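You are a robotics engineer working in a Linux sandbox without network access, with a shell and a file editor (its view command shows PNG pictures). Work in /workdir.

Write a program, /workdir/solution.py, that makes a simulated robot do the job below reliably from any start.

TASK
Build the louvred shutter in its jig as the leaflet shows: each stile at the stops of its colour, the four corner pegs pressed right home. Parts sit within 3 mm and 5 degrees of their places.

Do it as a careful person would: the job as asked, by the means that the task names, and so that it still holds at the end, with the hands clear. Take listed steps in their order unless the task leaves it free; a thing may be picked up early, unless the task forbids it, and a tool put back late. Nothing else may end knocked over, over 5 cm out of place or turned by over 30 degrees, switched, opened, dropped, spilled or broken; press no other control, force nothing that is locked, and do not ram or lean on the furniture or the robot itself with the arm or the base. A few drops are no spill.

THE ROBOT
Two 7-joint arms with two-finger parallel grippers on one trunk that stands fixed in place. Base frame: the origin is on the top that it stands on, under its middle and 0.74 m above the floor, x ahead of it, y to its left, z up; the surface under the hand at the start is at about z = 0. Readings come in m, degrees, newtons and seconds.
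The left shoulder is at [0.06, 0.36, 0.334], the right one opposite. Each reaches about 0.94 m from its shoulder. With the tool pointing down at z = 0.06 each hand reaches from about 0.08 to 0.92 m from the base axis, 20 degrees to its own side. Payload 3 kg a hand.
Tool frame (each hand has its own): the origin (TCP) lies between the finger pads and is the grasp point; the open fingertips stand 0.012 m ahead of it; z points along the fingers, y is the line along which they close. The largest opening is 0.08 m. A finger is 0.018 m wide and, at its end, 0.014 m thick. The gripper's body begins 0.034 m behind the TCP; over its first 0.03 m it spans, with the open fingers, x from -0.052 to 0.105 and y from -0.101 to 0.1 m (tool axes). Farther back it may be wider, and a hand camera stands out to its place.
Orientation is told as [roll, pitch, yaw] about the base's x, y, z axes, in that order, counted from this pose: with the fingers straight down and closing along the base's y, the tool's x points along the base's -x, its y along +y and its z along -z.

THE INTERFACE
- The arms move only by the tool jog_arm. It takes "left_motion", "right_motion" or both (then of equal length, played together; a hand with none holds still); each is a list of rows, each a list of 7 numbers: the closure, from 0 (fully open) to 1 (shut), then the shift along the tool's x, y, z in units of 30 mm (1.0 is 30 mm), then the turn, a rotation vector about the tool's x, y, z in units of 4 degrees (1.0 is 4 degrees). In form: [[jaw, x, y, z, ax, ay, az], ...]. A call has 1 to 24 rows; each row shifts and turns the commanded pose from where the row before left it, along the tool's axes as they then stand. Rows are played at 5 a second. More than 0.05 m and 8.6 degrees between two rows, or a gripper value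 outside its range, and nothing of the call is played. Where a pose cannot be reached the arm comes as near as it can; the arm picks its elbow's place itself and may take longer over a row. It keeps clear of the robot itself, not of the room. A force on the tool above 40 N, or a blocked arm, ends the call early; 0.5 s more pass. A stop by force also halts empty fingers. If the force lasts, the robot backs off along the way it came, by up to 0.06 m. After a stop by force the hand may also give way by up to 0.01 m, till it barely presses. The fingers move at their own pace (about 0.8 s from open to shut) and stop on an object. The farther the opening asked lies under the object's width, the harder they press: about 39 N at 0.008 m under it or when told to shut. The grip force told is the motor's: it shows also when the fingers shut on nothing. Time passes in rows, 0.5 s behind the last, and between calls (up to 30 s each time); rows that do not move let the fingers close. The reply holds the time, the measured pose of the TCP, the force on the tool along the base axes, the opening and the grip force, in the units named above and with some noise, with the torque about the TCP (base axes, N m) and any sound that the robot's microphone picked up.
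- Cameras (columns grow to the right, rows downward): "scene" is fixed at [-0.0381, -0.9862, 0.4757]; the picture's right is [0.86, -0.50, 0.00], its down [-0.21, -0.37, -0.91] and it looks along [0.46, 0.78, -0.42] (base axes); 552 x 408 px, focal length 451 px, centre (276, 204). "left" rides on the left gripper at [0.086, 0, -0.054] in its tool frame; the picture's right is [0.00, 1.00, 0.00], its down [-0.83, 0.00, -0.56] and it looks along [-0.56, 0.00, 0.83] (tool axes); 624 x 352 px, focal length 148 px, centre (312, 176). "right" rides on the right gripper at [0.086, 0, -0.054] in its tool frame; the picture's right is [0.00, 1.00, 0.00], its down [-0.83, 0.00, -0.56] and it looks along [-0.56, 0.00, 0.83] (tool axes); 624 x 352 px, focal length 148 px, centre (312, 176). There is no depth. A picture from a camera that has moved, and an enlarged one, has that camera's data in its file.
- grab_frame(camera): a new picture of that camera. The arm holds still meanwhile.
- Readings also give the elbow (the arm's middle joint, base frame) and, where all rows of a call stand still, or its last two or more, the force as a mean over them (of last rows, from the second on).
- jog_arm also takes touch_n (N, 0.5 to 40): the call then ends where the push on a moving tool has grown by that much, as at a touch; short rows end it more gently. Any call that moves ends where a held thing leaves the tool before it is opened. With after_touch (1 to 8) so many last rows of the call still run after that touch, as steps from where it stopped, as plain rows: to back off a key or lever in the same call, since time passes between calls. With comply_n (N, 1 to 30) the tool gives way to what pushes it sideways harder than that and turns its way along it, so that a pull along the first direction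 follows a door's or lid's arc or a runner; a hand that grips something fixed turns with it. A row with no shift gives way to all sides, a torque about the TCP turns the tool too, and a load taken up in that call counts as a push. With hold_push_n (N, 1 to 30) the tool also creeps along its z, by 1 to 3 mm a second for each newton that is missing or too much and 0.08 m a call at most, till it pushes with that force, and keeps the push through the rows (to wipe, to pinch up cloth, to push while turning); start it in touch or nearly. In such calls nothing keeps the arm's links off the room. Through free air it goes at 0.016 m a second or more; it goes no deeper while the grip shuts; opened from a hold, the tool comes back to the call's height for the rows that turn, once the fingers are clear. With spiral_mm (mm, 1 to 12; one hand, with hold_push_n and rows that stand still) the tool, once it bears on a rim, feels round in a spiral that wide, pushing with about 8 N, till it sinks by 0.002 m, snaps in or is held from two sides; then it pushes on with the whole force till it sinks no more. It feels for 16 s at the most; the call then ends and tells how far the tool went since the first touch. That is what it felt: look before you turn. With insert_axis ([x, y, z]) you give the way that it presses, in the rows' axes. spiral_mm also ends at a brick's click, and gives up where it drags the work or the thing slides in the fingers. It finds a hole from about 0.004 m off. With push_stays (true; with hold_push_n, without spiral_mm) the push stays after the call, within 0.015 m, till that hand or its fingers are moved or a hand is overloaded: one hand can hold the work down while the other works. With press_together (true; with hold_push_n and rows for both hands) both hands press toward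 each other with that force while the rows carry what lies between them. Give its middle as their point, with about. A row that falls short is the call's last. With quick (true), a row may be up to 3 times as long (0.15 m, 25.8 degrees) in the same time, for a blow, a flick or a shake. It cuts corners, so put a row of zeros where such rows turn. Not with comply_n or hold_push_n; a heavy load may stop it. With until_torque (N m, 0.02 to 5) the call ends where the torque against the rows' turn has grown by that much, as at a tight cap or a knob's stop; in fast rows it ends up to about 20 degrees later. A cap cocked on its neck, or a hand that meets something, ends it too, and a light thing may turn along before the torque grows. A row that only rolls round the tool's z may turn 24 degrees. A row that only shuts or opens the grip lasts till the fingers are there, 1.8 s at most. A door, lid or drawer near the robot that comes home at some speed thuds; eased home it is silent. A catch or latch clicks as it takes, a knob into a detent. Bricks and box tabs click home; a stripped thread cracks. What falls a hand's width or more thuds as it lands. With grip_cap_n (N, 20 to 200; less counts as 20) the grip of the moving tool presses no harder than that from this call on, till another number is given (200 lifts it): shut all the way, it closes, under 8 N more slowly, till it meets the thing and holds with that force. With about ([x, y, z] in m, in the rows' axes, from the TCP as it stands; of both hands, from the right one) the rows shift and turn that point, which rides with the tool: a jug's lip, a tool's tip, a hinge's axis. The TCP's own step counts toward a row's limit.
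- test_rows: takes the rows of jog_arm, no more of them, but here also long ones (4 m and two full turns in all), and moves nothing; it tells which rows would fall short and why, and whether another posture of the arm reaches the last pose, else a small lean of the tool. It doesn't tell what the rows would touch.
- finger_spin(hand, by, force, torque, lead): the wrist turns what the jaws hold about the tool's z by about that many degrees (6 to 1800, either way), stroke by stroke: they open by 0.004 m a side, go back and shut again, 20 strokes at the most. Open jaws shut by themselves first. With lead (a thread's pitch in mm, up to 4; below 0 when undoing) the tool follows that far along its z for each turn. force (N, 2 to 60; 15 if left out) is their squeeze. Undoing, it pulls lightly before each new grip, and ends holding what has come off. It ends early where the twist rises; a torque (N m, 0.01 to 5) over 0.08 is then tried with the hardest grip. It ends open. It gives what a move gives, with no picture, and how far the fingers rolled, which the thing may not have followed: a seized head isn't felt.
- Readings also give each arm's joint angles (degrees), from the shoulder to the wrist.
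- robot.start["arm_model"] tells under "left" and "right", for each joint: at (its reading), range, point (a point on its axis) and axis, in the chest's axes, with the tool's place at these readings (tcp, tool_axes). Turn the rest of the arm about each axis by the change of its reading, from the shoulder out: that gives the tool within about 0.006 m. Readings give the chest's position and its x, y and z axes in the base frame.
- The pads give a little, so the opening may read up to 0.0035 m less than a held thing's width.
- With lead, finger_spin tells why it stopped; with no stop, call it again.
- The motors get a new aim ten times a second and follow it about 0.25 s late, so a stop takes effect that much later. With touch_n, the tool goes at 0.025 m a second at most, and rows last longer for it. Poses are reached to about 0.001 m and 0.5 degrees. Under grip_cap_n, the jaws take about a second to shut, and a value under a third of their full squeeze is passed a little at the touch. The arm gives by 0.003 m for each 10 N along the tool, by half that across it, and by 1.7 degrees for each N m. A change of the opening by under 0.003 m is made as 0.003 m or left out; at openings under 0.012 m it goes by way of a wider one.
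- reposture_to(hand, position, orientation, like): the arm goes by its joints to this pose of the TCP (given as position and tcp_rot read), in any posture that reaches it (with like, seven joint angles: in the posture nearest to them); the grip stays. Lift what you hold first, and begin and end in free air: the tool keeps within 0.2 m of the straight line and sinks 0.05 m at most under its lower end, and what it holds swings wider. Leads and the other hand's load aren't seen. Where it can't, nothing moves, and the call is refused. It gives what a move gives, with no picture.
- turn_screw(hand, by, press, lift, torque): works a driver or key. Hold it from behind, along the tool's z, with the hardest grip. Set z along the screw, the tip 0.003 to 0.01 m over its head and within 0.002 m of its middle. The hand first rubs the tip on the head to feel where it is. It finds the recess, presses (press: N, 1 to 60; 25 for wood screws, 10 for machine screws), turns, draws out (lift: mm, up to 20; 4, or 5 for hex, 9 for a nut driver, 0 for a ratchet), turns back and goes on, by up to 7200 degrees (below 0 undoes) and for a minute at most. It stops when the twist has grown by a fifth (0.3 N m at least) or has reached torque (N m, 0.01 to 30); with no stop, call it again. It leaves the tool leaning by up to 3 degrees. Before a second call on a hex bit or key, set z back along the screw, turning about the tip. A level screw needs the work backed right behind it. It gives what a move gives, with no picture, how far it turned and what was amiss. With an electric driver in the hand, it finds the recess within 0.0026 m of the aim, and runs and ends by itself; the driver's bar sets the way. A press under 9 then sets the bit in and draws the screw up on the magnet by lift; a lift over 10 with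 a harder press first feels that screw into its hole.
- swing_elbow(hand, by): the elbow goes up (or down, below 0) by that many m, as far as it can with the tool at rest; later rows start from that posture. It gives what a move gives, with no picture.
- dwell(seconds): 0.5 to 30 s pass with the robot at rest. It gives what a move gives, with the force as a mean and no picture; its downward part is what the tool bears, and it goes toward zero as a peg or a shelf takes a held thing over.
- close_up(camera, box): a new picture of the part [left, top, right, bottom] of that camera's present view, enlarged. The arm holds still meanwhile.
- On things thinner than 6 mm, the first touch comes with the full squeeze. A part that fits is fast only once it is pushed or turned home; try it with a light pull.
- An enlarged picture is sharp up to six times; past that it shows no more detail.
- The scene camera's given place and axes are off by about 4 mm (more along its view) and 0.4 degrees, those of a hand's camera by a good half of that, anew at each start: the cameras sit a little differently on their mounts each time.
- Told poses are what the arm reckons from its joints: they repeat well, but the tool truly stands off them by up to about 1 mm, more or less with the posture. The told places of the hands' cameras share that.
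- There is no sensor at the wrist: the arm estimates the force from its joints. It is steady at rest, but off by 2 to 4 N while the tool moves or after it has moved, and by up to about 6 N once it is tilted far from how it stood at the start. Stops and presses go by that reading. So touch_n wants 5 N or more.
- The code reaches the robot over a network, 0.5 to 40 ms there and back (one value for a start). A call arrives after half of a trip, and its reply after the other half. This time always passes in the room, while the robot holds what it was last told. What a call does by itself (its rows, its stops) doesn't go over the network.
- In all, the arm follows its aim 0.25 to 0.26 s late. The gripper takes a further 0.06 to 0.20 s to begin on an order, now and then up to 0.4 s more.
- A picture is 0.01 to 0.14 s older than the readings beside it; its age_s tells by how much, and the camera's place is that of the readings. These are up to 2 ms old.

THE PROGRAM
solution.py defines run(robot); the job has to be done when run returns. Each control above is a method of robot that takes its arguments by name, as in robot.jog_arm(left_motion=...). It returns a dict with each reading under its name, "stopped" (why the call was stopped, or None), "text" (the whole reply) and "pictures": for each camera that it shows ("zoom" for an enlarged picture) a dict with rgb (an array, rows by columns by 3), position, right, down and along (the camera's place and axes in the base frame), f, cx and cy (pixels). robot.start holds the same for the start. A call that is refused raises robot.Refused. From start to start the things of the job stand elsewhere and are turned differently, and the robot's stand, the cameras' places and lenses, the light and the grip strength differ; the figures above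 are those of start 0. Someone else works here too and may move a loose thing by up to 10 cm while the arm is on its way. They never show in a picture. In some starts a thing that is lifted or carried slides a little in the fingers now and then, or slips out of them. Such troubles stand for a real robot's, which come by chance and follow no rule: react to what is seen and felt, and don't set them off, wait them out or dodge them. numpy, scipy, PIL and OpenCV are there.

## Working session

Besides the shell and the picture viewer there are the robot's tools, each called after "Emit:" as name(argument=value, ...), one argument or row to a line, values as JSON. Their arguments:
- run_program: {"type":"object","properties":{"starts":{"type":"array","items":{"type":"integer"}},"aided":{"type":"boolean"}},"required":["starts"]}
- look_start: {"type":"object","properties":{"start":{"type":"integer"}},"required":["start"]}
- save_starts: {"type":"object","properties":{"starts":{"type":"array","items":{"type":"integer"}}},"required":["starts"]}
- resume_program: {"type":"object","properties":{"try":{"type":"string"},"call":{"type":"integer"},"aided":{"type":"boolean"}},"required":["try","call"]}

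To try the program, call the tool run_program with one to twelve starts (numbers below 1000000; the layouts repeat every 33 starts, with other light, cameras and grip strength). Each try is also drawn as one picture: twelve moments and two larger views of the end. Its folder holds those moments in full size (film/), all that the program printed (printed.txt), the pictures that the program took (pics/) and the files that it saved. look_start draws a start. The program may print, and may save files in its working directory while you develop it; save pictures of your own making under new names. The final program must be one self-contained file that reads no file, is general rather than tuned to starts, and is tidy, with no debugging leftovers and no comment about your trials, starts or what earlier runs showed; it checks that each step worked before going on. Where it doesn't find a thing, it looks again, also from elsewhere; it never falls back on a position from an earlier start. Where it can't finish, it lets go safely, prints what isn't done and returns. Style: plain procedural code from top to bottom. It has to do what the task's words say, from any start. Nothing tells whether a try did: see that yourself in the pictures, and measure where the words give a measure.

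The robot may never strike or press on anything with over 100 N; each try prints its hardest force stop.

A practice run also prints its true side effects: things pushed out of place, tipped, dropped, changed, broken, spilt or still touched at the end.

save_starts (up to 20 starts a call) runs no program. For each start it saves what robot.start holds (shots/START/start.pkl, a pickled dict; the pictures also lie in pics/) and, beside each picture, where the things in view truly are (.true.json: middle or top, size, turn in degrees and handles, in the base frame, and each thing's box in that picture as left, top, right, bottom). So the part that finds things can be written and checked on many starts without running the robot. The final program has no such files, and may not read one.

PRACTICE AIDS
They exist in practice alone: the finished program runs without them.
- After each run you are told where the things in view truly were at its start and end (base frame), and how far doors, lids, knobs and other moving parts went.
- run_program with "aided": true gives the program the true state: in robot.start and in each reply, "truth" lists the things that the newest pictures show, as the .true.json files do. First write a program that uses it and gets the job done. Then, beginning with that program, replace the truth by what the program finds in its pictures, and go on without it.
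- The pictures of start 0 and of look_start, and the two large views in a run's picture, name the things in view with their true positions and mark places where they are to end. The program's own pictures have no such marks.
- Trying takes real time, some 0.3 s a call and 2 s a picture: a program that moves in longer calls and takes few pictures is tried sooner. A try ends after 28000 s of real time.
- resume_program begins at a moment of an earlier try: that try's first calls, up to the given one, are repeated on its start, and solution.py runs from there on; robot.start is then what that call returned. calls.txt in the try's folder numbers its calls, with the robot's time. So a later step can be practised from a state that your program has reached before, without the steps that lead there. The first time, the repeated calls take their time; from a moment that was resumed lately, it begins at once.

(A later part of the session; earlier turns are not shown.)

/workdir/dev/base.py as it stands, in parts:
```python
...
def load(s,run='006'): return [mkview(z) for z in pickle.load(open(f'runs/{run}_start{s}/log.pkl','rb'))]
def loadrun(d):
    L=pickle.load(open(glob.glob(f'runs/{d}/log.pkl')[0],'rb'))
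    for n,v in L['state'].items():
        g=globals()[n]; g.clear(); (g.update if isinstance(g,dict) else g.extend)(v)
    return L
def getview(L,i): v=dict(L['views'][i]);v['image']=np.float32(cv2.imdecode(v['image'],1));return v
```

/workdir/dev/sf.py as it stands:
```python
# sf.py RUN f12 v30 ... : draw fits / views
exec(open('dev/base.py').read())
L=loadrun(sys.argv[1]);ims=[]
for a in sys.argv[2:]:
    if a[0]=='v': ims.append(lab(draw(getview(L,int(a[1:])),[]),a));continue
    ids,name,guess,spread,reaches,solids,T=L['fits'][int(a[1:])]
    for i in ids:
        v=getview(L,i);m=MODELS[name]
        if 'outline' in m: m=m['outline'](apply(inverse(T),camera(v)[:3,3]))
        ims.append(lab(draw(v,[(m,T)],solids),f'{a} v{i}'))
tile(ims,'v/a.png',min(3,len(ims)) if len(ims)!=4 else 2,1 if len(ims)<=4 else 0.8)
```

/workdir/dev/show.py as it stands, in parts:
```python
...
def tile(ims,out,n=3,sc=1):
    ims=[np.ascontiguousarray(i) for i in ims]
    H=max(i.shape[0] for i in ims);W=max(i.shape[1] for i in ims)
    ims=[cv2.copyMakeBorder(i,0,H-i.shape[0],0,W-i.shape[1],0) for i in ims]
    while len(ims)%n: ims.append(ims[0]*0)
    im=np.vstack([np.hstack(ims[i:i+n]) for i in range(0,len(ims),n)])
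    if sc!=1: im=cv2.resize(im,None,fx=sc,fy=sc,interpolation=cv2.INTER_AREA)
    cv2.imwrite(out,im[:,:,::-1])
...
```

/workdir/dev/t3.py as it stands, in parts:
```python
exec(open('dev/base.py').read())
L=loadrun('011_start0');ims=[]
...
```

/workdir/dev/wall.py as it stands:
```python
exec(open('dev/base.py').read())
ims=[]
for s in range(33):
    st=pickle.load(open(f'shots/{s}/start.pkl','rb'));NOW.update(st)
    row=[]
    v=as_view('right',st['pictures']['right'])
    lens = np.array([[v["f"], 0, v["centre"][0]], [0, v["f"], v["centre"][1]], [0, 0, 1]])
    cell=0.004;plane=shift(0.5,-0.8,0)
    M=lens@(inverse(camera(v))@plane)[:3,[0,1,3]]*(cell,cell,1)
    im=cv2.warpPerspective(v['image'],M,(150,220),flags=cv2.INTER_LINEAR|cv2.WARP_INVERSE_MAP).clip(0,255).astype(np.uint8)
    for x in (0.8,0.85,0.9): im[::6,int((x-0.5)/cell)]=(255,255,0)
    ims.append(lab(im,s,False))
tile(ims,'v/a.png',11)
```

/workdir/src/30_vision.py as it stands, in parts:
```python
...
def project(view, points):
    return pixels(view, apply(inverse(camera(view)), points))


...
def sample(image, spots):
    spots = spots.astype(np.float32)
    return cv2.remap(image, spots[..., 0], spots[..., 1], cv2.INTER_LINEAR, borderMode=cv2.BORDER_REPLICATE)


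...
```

View /workdir/v/a.png

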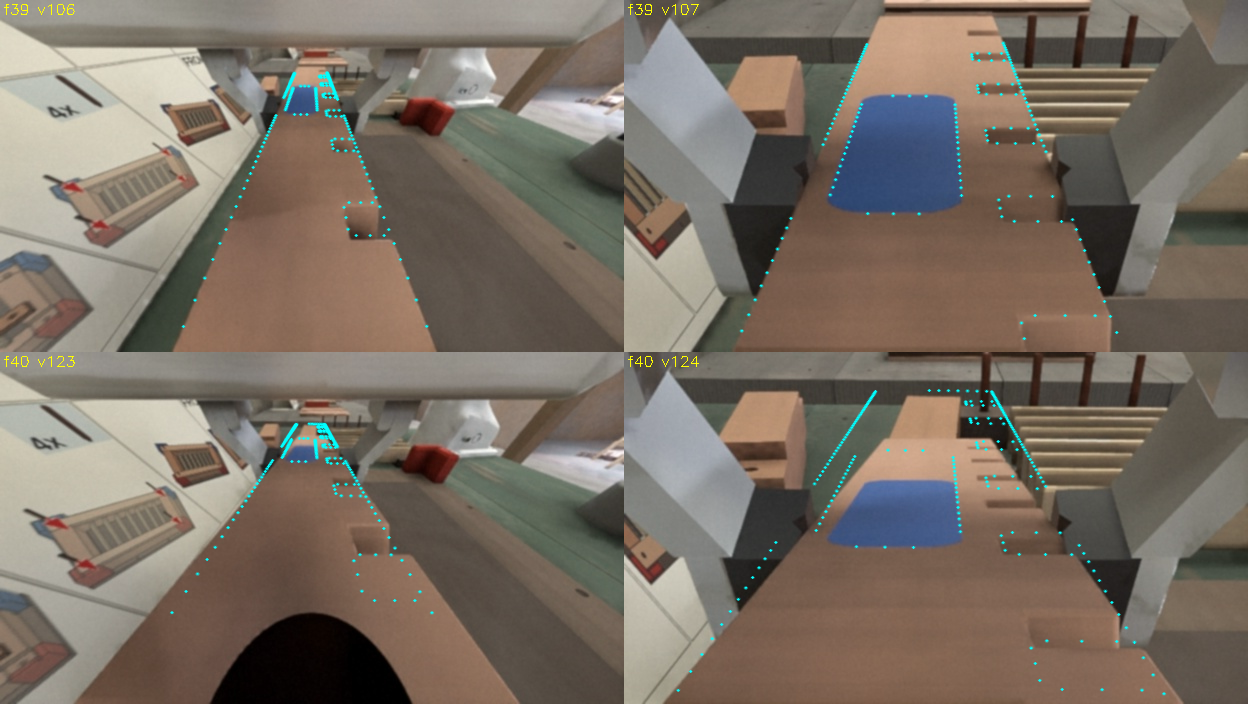

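```bash
cd /workdir && for d in runs/01[0-4]*; do grep -B3 "left the tool" $d/out.txt | grep -v TRAVELFAIL | cut -c1-175 | grep "play\|place" | sed "s|^|${d#runs/} |"; done | cut -c1-190; python3 dev/sf.py 014_start19 f1 ; grep "rail" runs/014_start19/out.txt | cut -c1-150; grep -n "BENCH\|wall" dev/wall.py | head
```

```text
010_start0 697 1200s    play r 10 [289.9 -247.1 83.2 0.0 18.0 0.1] err (-0.3 -0.2 0.4 -0.0 0.2 0.2) F [-1.2, -0.4, 0.5] o 5.0   
010_start0 697 1200s   >place  right slat[289.7 -247.3 8.2 -0.5 0.5 0.1] [0.0 110.7 20.1 35.0 0.0 0.0] [0.0 0.0 0.0 0.0 0.0 0.0]
010_start0 698 1202s    play r 24 [335.1 104.4 98.5 22.1 16.8 7.0] err (-41.4 -346.1 28.9 -20.8 -0.4 -0.0) F [-1.2, 1.3, -0.3] o 0.0  stopped in row 4 (right hand): the held thing left t
011_start0 488 792s    play r 9 [309.2 -485.2 65.8 0.0 12.0 -0.0] err (-0.5 0.2 0.1 -0.1 0.1 0.1) F [0.4, 0.0, 0.6] o 19.7 {'touch_n': 12}  
011_start0 489 794s    play r 4 [309.2 -485.2 65.8 0.0 12.0 -0.0] err (-0.6 0.1 0.0 0.3 -0.1 0.1) F [-0.3, 0.6, -0.4] o 6.7   
011_start0 490 796s    play r 10 [309.2 -485.2 111.8 0.0 12.0 -0.0] err (0.1 -0.1 0.4 0.3 -0.2 0.1) F [-0.7, 0.4, -0.3] o 0.0  stopped in row 9 (right hand): the held thing left the tool
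013_start0 233 359s    play r 9 [290.3 -280.4 41.7 0.0 22.0 0.0] err (0.1 0.2 0.2 -0.2 -0.1 -0.2) F [-2.2, 2.2, 1.3] o 17.5 {'touch_n': 12}  
013_start0 234 361s    play r 4 [290.3 -280.4 41.7 0.0 22.0 0.0] err (0.1 0.1 0.2 0.2 -0.4 -0.1) F [-2.3, 1.7, 1.2] o 5.0   
013_start0 235 363s    play r 10 [290.3 -280.4 83.5 0.0 22.0 0.0] err (0.5 -0.6 0.5 0.4 0.0 -0.1) F [-1.1, 1.3, 0.7] o 0.0  stopped in row 10 (right hand): the held thing left the tool 
014_start14 126 180s    play l 9 [387.2 346.8 30.6 0.0 0.0 -174.2] err (0.3 0.1 0.1 0.1 0.0 -0.2) F [0.7, 0.5, 0.0] o 47.7 {'touch_n': 12}  
014_start14 127 182s    play l 4 [387.2 346.8 30.6 0.0 0.0 -174.2] err (0.3 0.1 0.0 0.1 0.0 -0.2) F [0.1, 0.7, -0.5] o 35.8   
014_start14 128 184s    play l 11 [387.2 346.8 81.0 0.0 0.0 -174.2] err (-0.1 0.5 0.2 0.2 0.3 -0.2) F [0.1, -1.0, 0.7] o 0.0  stopped in row 10 (left hand): the held thing left the tool 
014_start14 169 257s    play r 9 [434.5 -339.9 39.4 0.0 0.0 85.9] err (0.2 -0.9 -0.4 -0.4 -0.2 0.3) F [-0.5, 1.5, 0.2] o 51.8 {'touch_n': 12}  
014_start14 170 259s    play r 4 [434.5 -339.9 39.4 0.0 0.0 85.9] err (0.2 -1.0 -0.4 -0.4 -0.2 0.3) F [-1.6, 1.4, 1.6] o 40.0   
014_start14 171 261s    play r 11 [434.5 -339.9 90.0 0.0 0.0 85.9] err (0.2 -0.1 -3.0 -0.4 0.2 0.4) F [1.8, 1.8, -0.5] o 16.0  stopped in row 8 (right hand): the held thing left the tool 
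014_start16 92 126s    play l 11 [357.7 276.2 81.4 0.0 6.0 1.8] err (-0.1 -0.7 0.2 0.0 -0.0 -0.1) F [1.9, 0.2, -2.1] o 35.7   
014_start16 92 126s   >place  left blue stile[343.2 275.7 -0.4 -0.0 -0.1 1.8] [97.0 0.0 12.0 0.0 0.0 -90.0] [0.0 0.0 0.0 0.0 0.0 0.0]
014_start16 93 128s    play l 25 [432.0 15.2 108.9 0.1 6.2 -90.5] err (-37.7 200.7 0.2 0.4 -0.1 66.5) F [0.2, -1.0, 1.2] o 0.0  stopped in row 8 (left hand): the held thing left the tool 
014_start16 421 641s    play l 11 [336.4 412.8 64.3 -0.0 12.0 -4.5] err (-0.3 -0.1 0.5 0.0 0.2 0.2) F [0.1, -0.2, -1.4] o 35.1   
014_start16 421 641s   >place  left cover strip[336.4 412.8 -0.6 -0.0 0.0 175.5] [97.0 0.0 47.0 0.0 0.0 -90.0] [0.0 0.0 0.0 0.0 0.0 180.0]
014_start16 422 643s    play l 26 [432.1 29.5 92.5 -0.0 11.9 -90.2] err (-81.0 369.9 0.9 0.1 -0.1 80.8) F [-1.5, 0.2, -0.6] o 0.0  stopped in row 4 (left hand): the held thing left the to
014_start29 124 162s   <place False
014_start29 125 167s    play l 23 [317.0 252.5 81.7 -0.4 -11.9 -176.4] err (1.0 1.4 7.5 -0.1 -0.0 -0.1) F [0.0, 0.6, 0.1] o 0.0  stopped in row 21 (left hand): the held thing left the too
29 36s   fit#4 rail [29] [350.3 420.2 -0.0 0.0 0.0 0.9] d (2.8 -2.6 -0.0 0.0 0.0 -1.6) sup 0.14
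30 36s   fit#5 rail [30] [393.7 518.4 -0.1 -0.0 -0.0 22.3] d (-1.3 1.8 -0.1 -0.0 -0.0 -0.2) sup 0.40
31 36s   fit#6 rail [31] [220.6 418.1 0.0 0.0 0.0 1.0] d (-1.4 -5.9 0.0 0.0 0.0 1.0) sup 0.18
39 44s   fit#12 rail [39] [403.0 518.4 0.0 0.0 0.0 22.3] d (-3.0 -0.5 0.0 0.0 0.0 -0.2) sup 0.28
40 44s   fit#13 rail [40] [518.1 568.6 -0.0 0.0 -0.0 31.7] d (-2.6 0.2 -0.0 0.0 0.0 1.7) sup 0.09
62 78s   fit#17 rail [62] [432.8 -308.4 -0.7 -0.0 0.0 88.9] d (1.8 -0.4 -0.7 -0.0 -0.0 -1.1) sup 0.93
76 84s   fit#29 rail [76] [432.8 -308.1 -0.7 -0.0 0.0 88.9] d (0.8 2.9 -0.7 -0.0 -0.0 -1.1) sup 0.93
77 84s   fit#30 rail [77] [694.0 -346.6 -0.7 -0.1 0.0 69.8] d (0.9 3.6 -0.7 -0.0 -0.1 -0.2) sup 0.96
```

View /workdir/v/a.png

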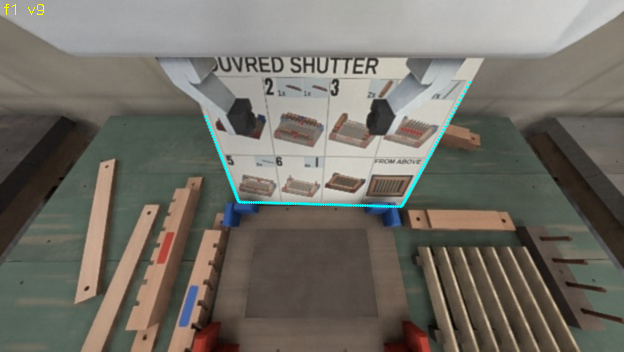

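Emit:
look_start(
  start=19,
)

```text
time_s: 0.0
left_position: [0.6168, -0.028, 0.2797]
left_tcp_rot: [0.0, 0.0, 0.0]
left_force: [0.0, 0.0, 0.0]
left_wrist_torque: [0.0, 0.0, 0.0]
left_opening: 0.0801
left_grasp_force: 0.1
left_joint angles: [31.0, 25.5, 4.7, 91.0, -2.2, 63.6, 36.2]
left_elbow: [0.2371, 0.246, 0.5839]
right_position: [0.3936, -0.4282, 0.3431]
right_tcp_rot: [0.0, 0.0, 0.0]
right_force: [0.0, 0.0, 0.0]
right_wrist_torque: [0.0, 0.0, 0.0]
right_opening: 0.0801
right_grasp_force: 0.1
right_joint angles: [-11.1, -38.4, -0.4, 152.7, -0.3, 65.7, -11.3]
right_elbow: [-0.0691, -0.3352, 0.6331]
chest position: [-0.0001, 0.0001, 0.3339]
chest axes: [[1.0, 0.0, 0.0], [0.0, 1.0, 0.0], [0.0, 0.0, 1.0]]
pictures: runs/015_start19/pics/000_scene.png, runs/015_start19/pics/000_right.png, runs/015_start19/pics/000_left.png
```

```bash
cd /workdir && cat dev/show.py; grep -n "fit#" runs/014_start23/out.txt | grep " peg \| slat " | awk '{print $1,$3,$4,$5,$6,$7,$8}' | sed -n '1,14p;30,50p' | tr '\n' ';'; python3 - <<'P'
import json,glob
t=json.load(open((glob.glob('/workdir/shots/0/pics/*scene*.true.json'))[0]))
for x in t['things']:
    if 'slat' not in x['name'] or 'rack' in x['name']: print(x['name'],x['centre'],x['size'],x['yaw'])
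print([k for k in t])
P
```

```text
import sys,pickle,cv2,numpy as np
def tile(ims,out,n=3,sc=1):
    ims=[np.ascontiguousarray(i) for i in ims]
    H=max(i.shape[0] for i in ims);W=max(i.shape[1] for i in ims)
    ims=[cv2.copyMakeBorder(i,0,H-i.shape[0],0,W-i.shape[1],0) for i in ims]
    while len(ims)%n: ims.append(ims[0]*0)
    im=np.vstack([np.hstack(ims[i:i+n]) for i in range(0,len(ims),n)])
    if sc!=1: im=cv2.resize(im,None,fx=sc,fy=sc,interpolation=cv2.INTER_AREA)
    cv2.imwrite(out,im[:,:,::-1])
def lab(im,t,rot=True):
    im=np.ascontiguousarray(im[::-1,::-1] if rot else im).copy(); cv2.putText(im,str(t),(3,14),0,0.5,(255,255,0),1); return im
28:34 fit#9 slat [34] [265.3 525.8 8.0;29:35 fit#10 slat [35] [270.2 498.0 8.0;30:36 fit#11 slat [36] [365.9 514.5 8.0;31:37 fit#12 slat [37] [266.0 510.5 8.0;35:42 fit#15 slat [42] [422.0 523.5 8.0;51:63 fit#18 slat [63] [290.1 -349.2 8.0;52:64 fit#19 slat [64] [290.4 -247.2 8.2;53:65 fit#20 slat [65] [290.3 -281.2 8.1;54:66 fit#21 slat [66] [290.3 -417.1 8.0;55:67 fit#22 slat [67] [290.4 -213.4 8.2;56:68 fit#23 slat [68] [290.2 -383.1 8.0;57:69 fit#24 slat [69] [290.2 -315.2 8.0;58:70 fit#25 peg [70] [309.6 -484.8 4.0;59:71 fit#26 peg [71] [393.2 -484.6 4.0;302:281 fit#65 slat [280, 281] [336.0 51.2;326:295 fit#71 slat [294, 295] [289.7 -315.3;335:303 fit#72 slat [302, 303] [335.1 20.3;358:317 fit#78 slat [316, 317] [289.9 -349.6;367:327 fit#79 slat [326, 327] [334.5 -11.5;390:339 fit#85 slat [338, 339] [290.1 -383.0;399:349 fit#86 slat [348, 349] [335.2 -43.9;422:363 fit#92 slat [362, 363] [289.9 -417.6;431:373 fit#93 slat [372, 373] [335.3 -76.5;517:438 fit#105 peg [438] [351.7 -485.1 3.9;526:448 fit#106 peg [448] [433.8 180.4 77.4;558:472 fit#108 peg [472] [309.6 -485.0 4.0;567:482 fit#109 peg [482] [240.9 181.7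 75.1;598:505 fit#111 peg [505] [394.0 -485.1 3.9;607:514 fit#112 peg [514] [433.4 -117.7 75.6;637:532 fit#114 peg [532] [267.6 -485.1 3.9;646:541 fit#115 peg [541] [238.8 -118.8 74.9;front shutter stile [0.34, 0.339, 0.018] [0.34, 0.036, 0.035] 2.0
cover strip [0.372, 0.414, 0.005] [0.34, 0.036, 0.01] -3.0
shutter rail [0.575, -0.397, 0.023] [0.04, 0.23, 0.045] 51.0
back shutter stile [0.318, 0.262, 0.018] [0.34, 0.036, 0.035] 0.0
cover strip [0.403, 0.502, 0.005] [0.34, 0.036, 0.01] 5.0
shutter rail [0.251, -0.56, 0.023] [0.04, 0.23, 0.045] 94.0
corner peg [0.267, -0.485, 0.034] [0.008, 0.008, 0.06] -90.0
corner peg [0.309, -0.485, 0.034] [0.008, 0.008, 0.06] -90.0
corner peg [0.351, -0.485, 0.034] [0.008, 0.008, 0.06] -90.0
['time_s', 'things']
```

```bash
cd /workdir && cat > /tmp/r.py <<'P'
exec(open('dev/base.py').read())
L=loadrun('014_start23');ims=[]
for i,z in ((61,0.025),(362,0.025),(363,0.025)):
    v=getview(L,i)
    xs,ys=np.meshgrid(np.arange(0.16,0.46,0.0006),np.arange(-0.16,-0.54,-0.0006))
    P=np.stack([xs,ys,xs*0+z],-1)
    im=sample(v['image'],project(v,P.reshape(-1,3)).reshape(*xs.shape,2)).clip(0,255).astype(np.uint8)
    for x in np.arange(0.17,0.46,0.02): cv2.putText(im,'|%d'%round(x*1000),(int((x-0.16)/0.0006)-1,10),0,0.3,(255,255,0))
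    for y in np.arange(-0.18,-0.54,-0.02): cv2.putText(im,'-%d'%-round(y*1000),(0,int((-0.16-y)/0.0006)+3),0,0.3,(255,255,0))
    ims.append(im)
tile(ims,'v/a.png',3)
P
python3 /tmp/r.py
```

```text
(no output)
```

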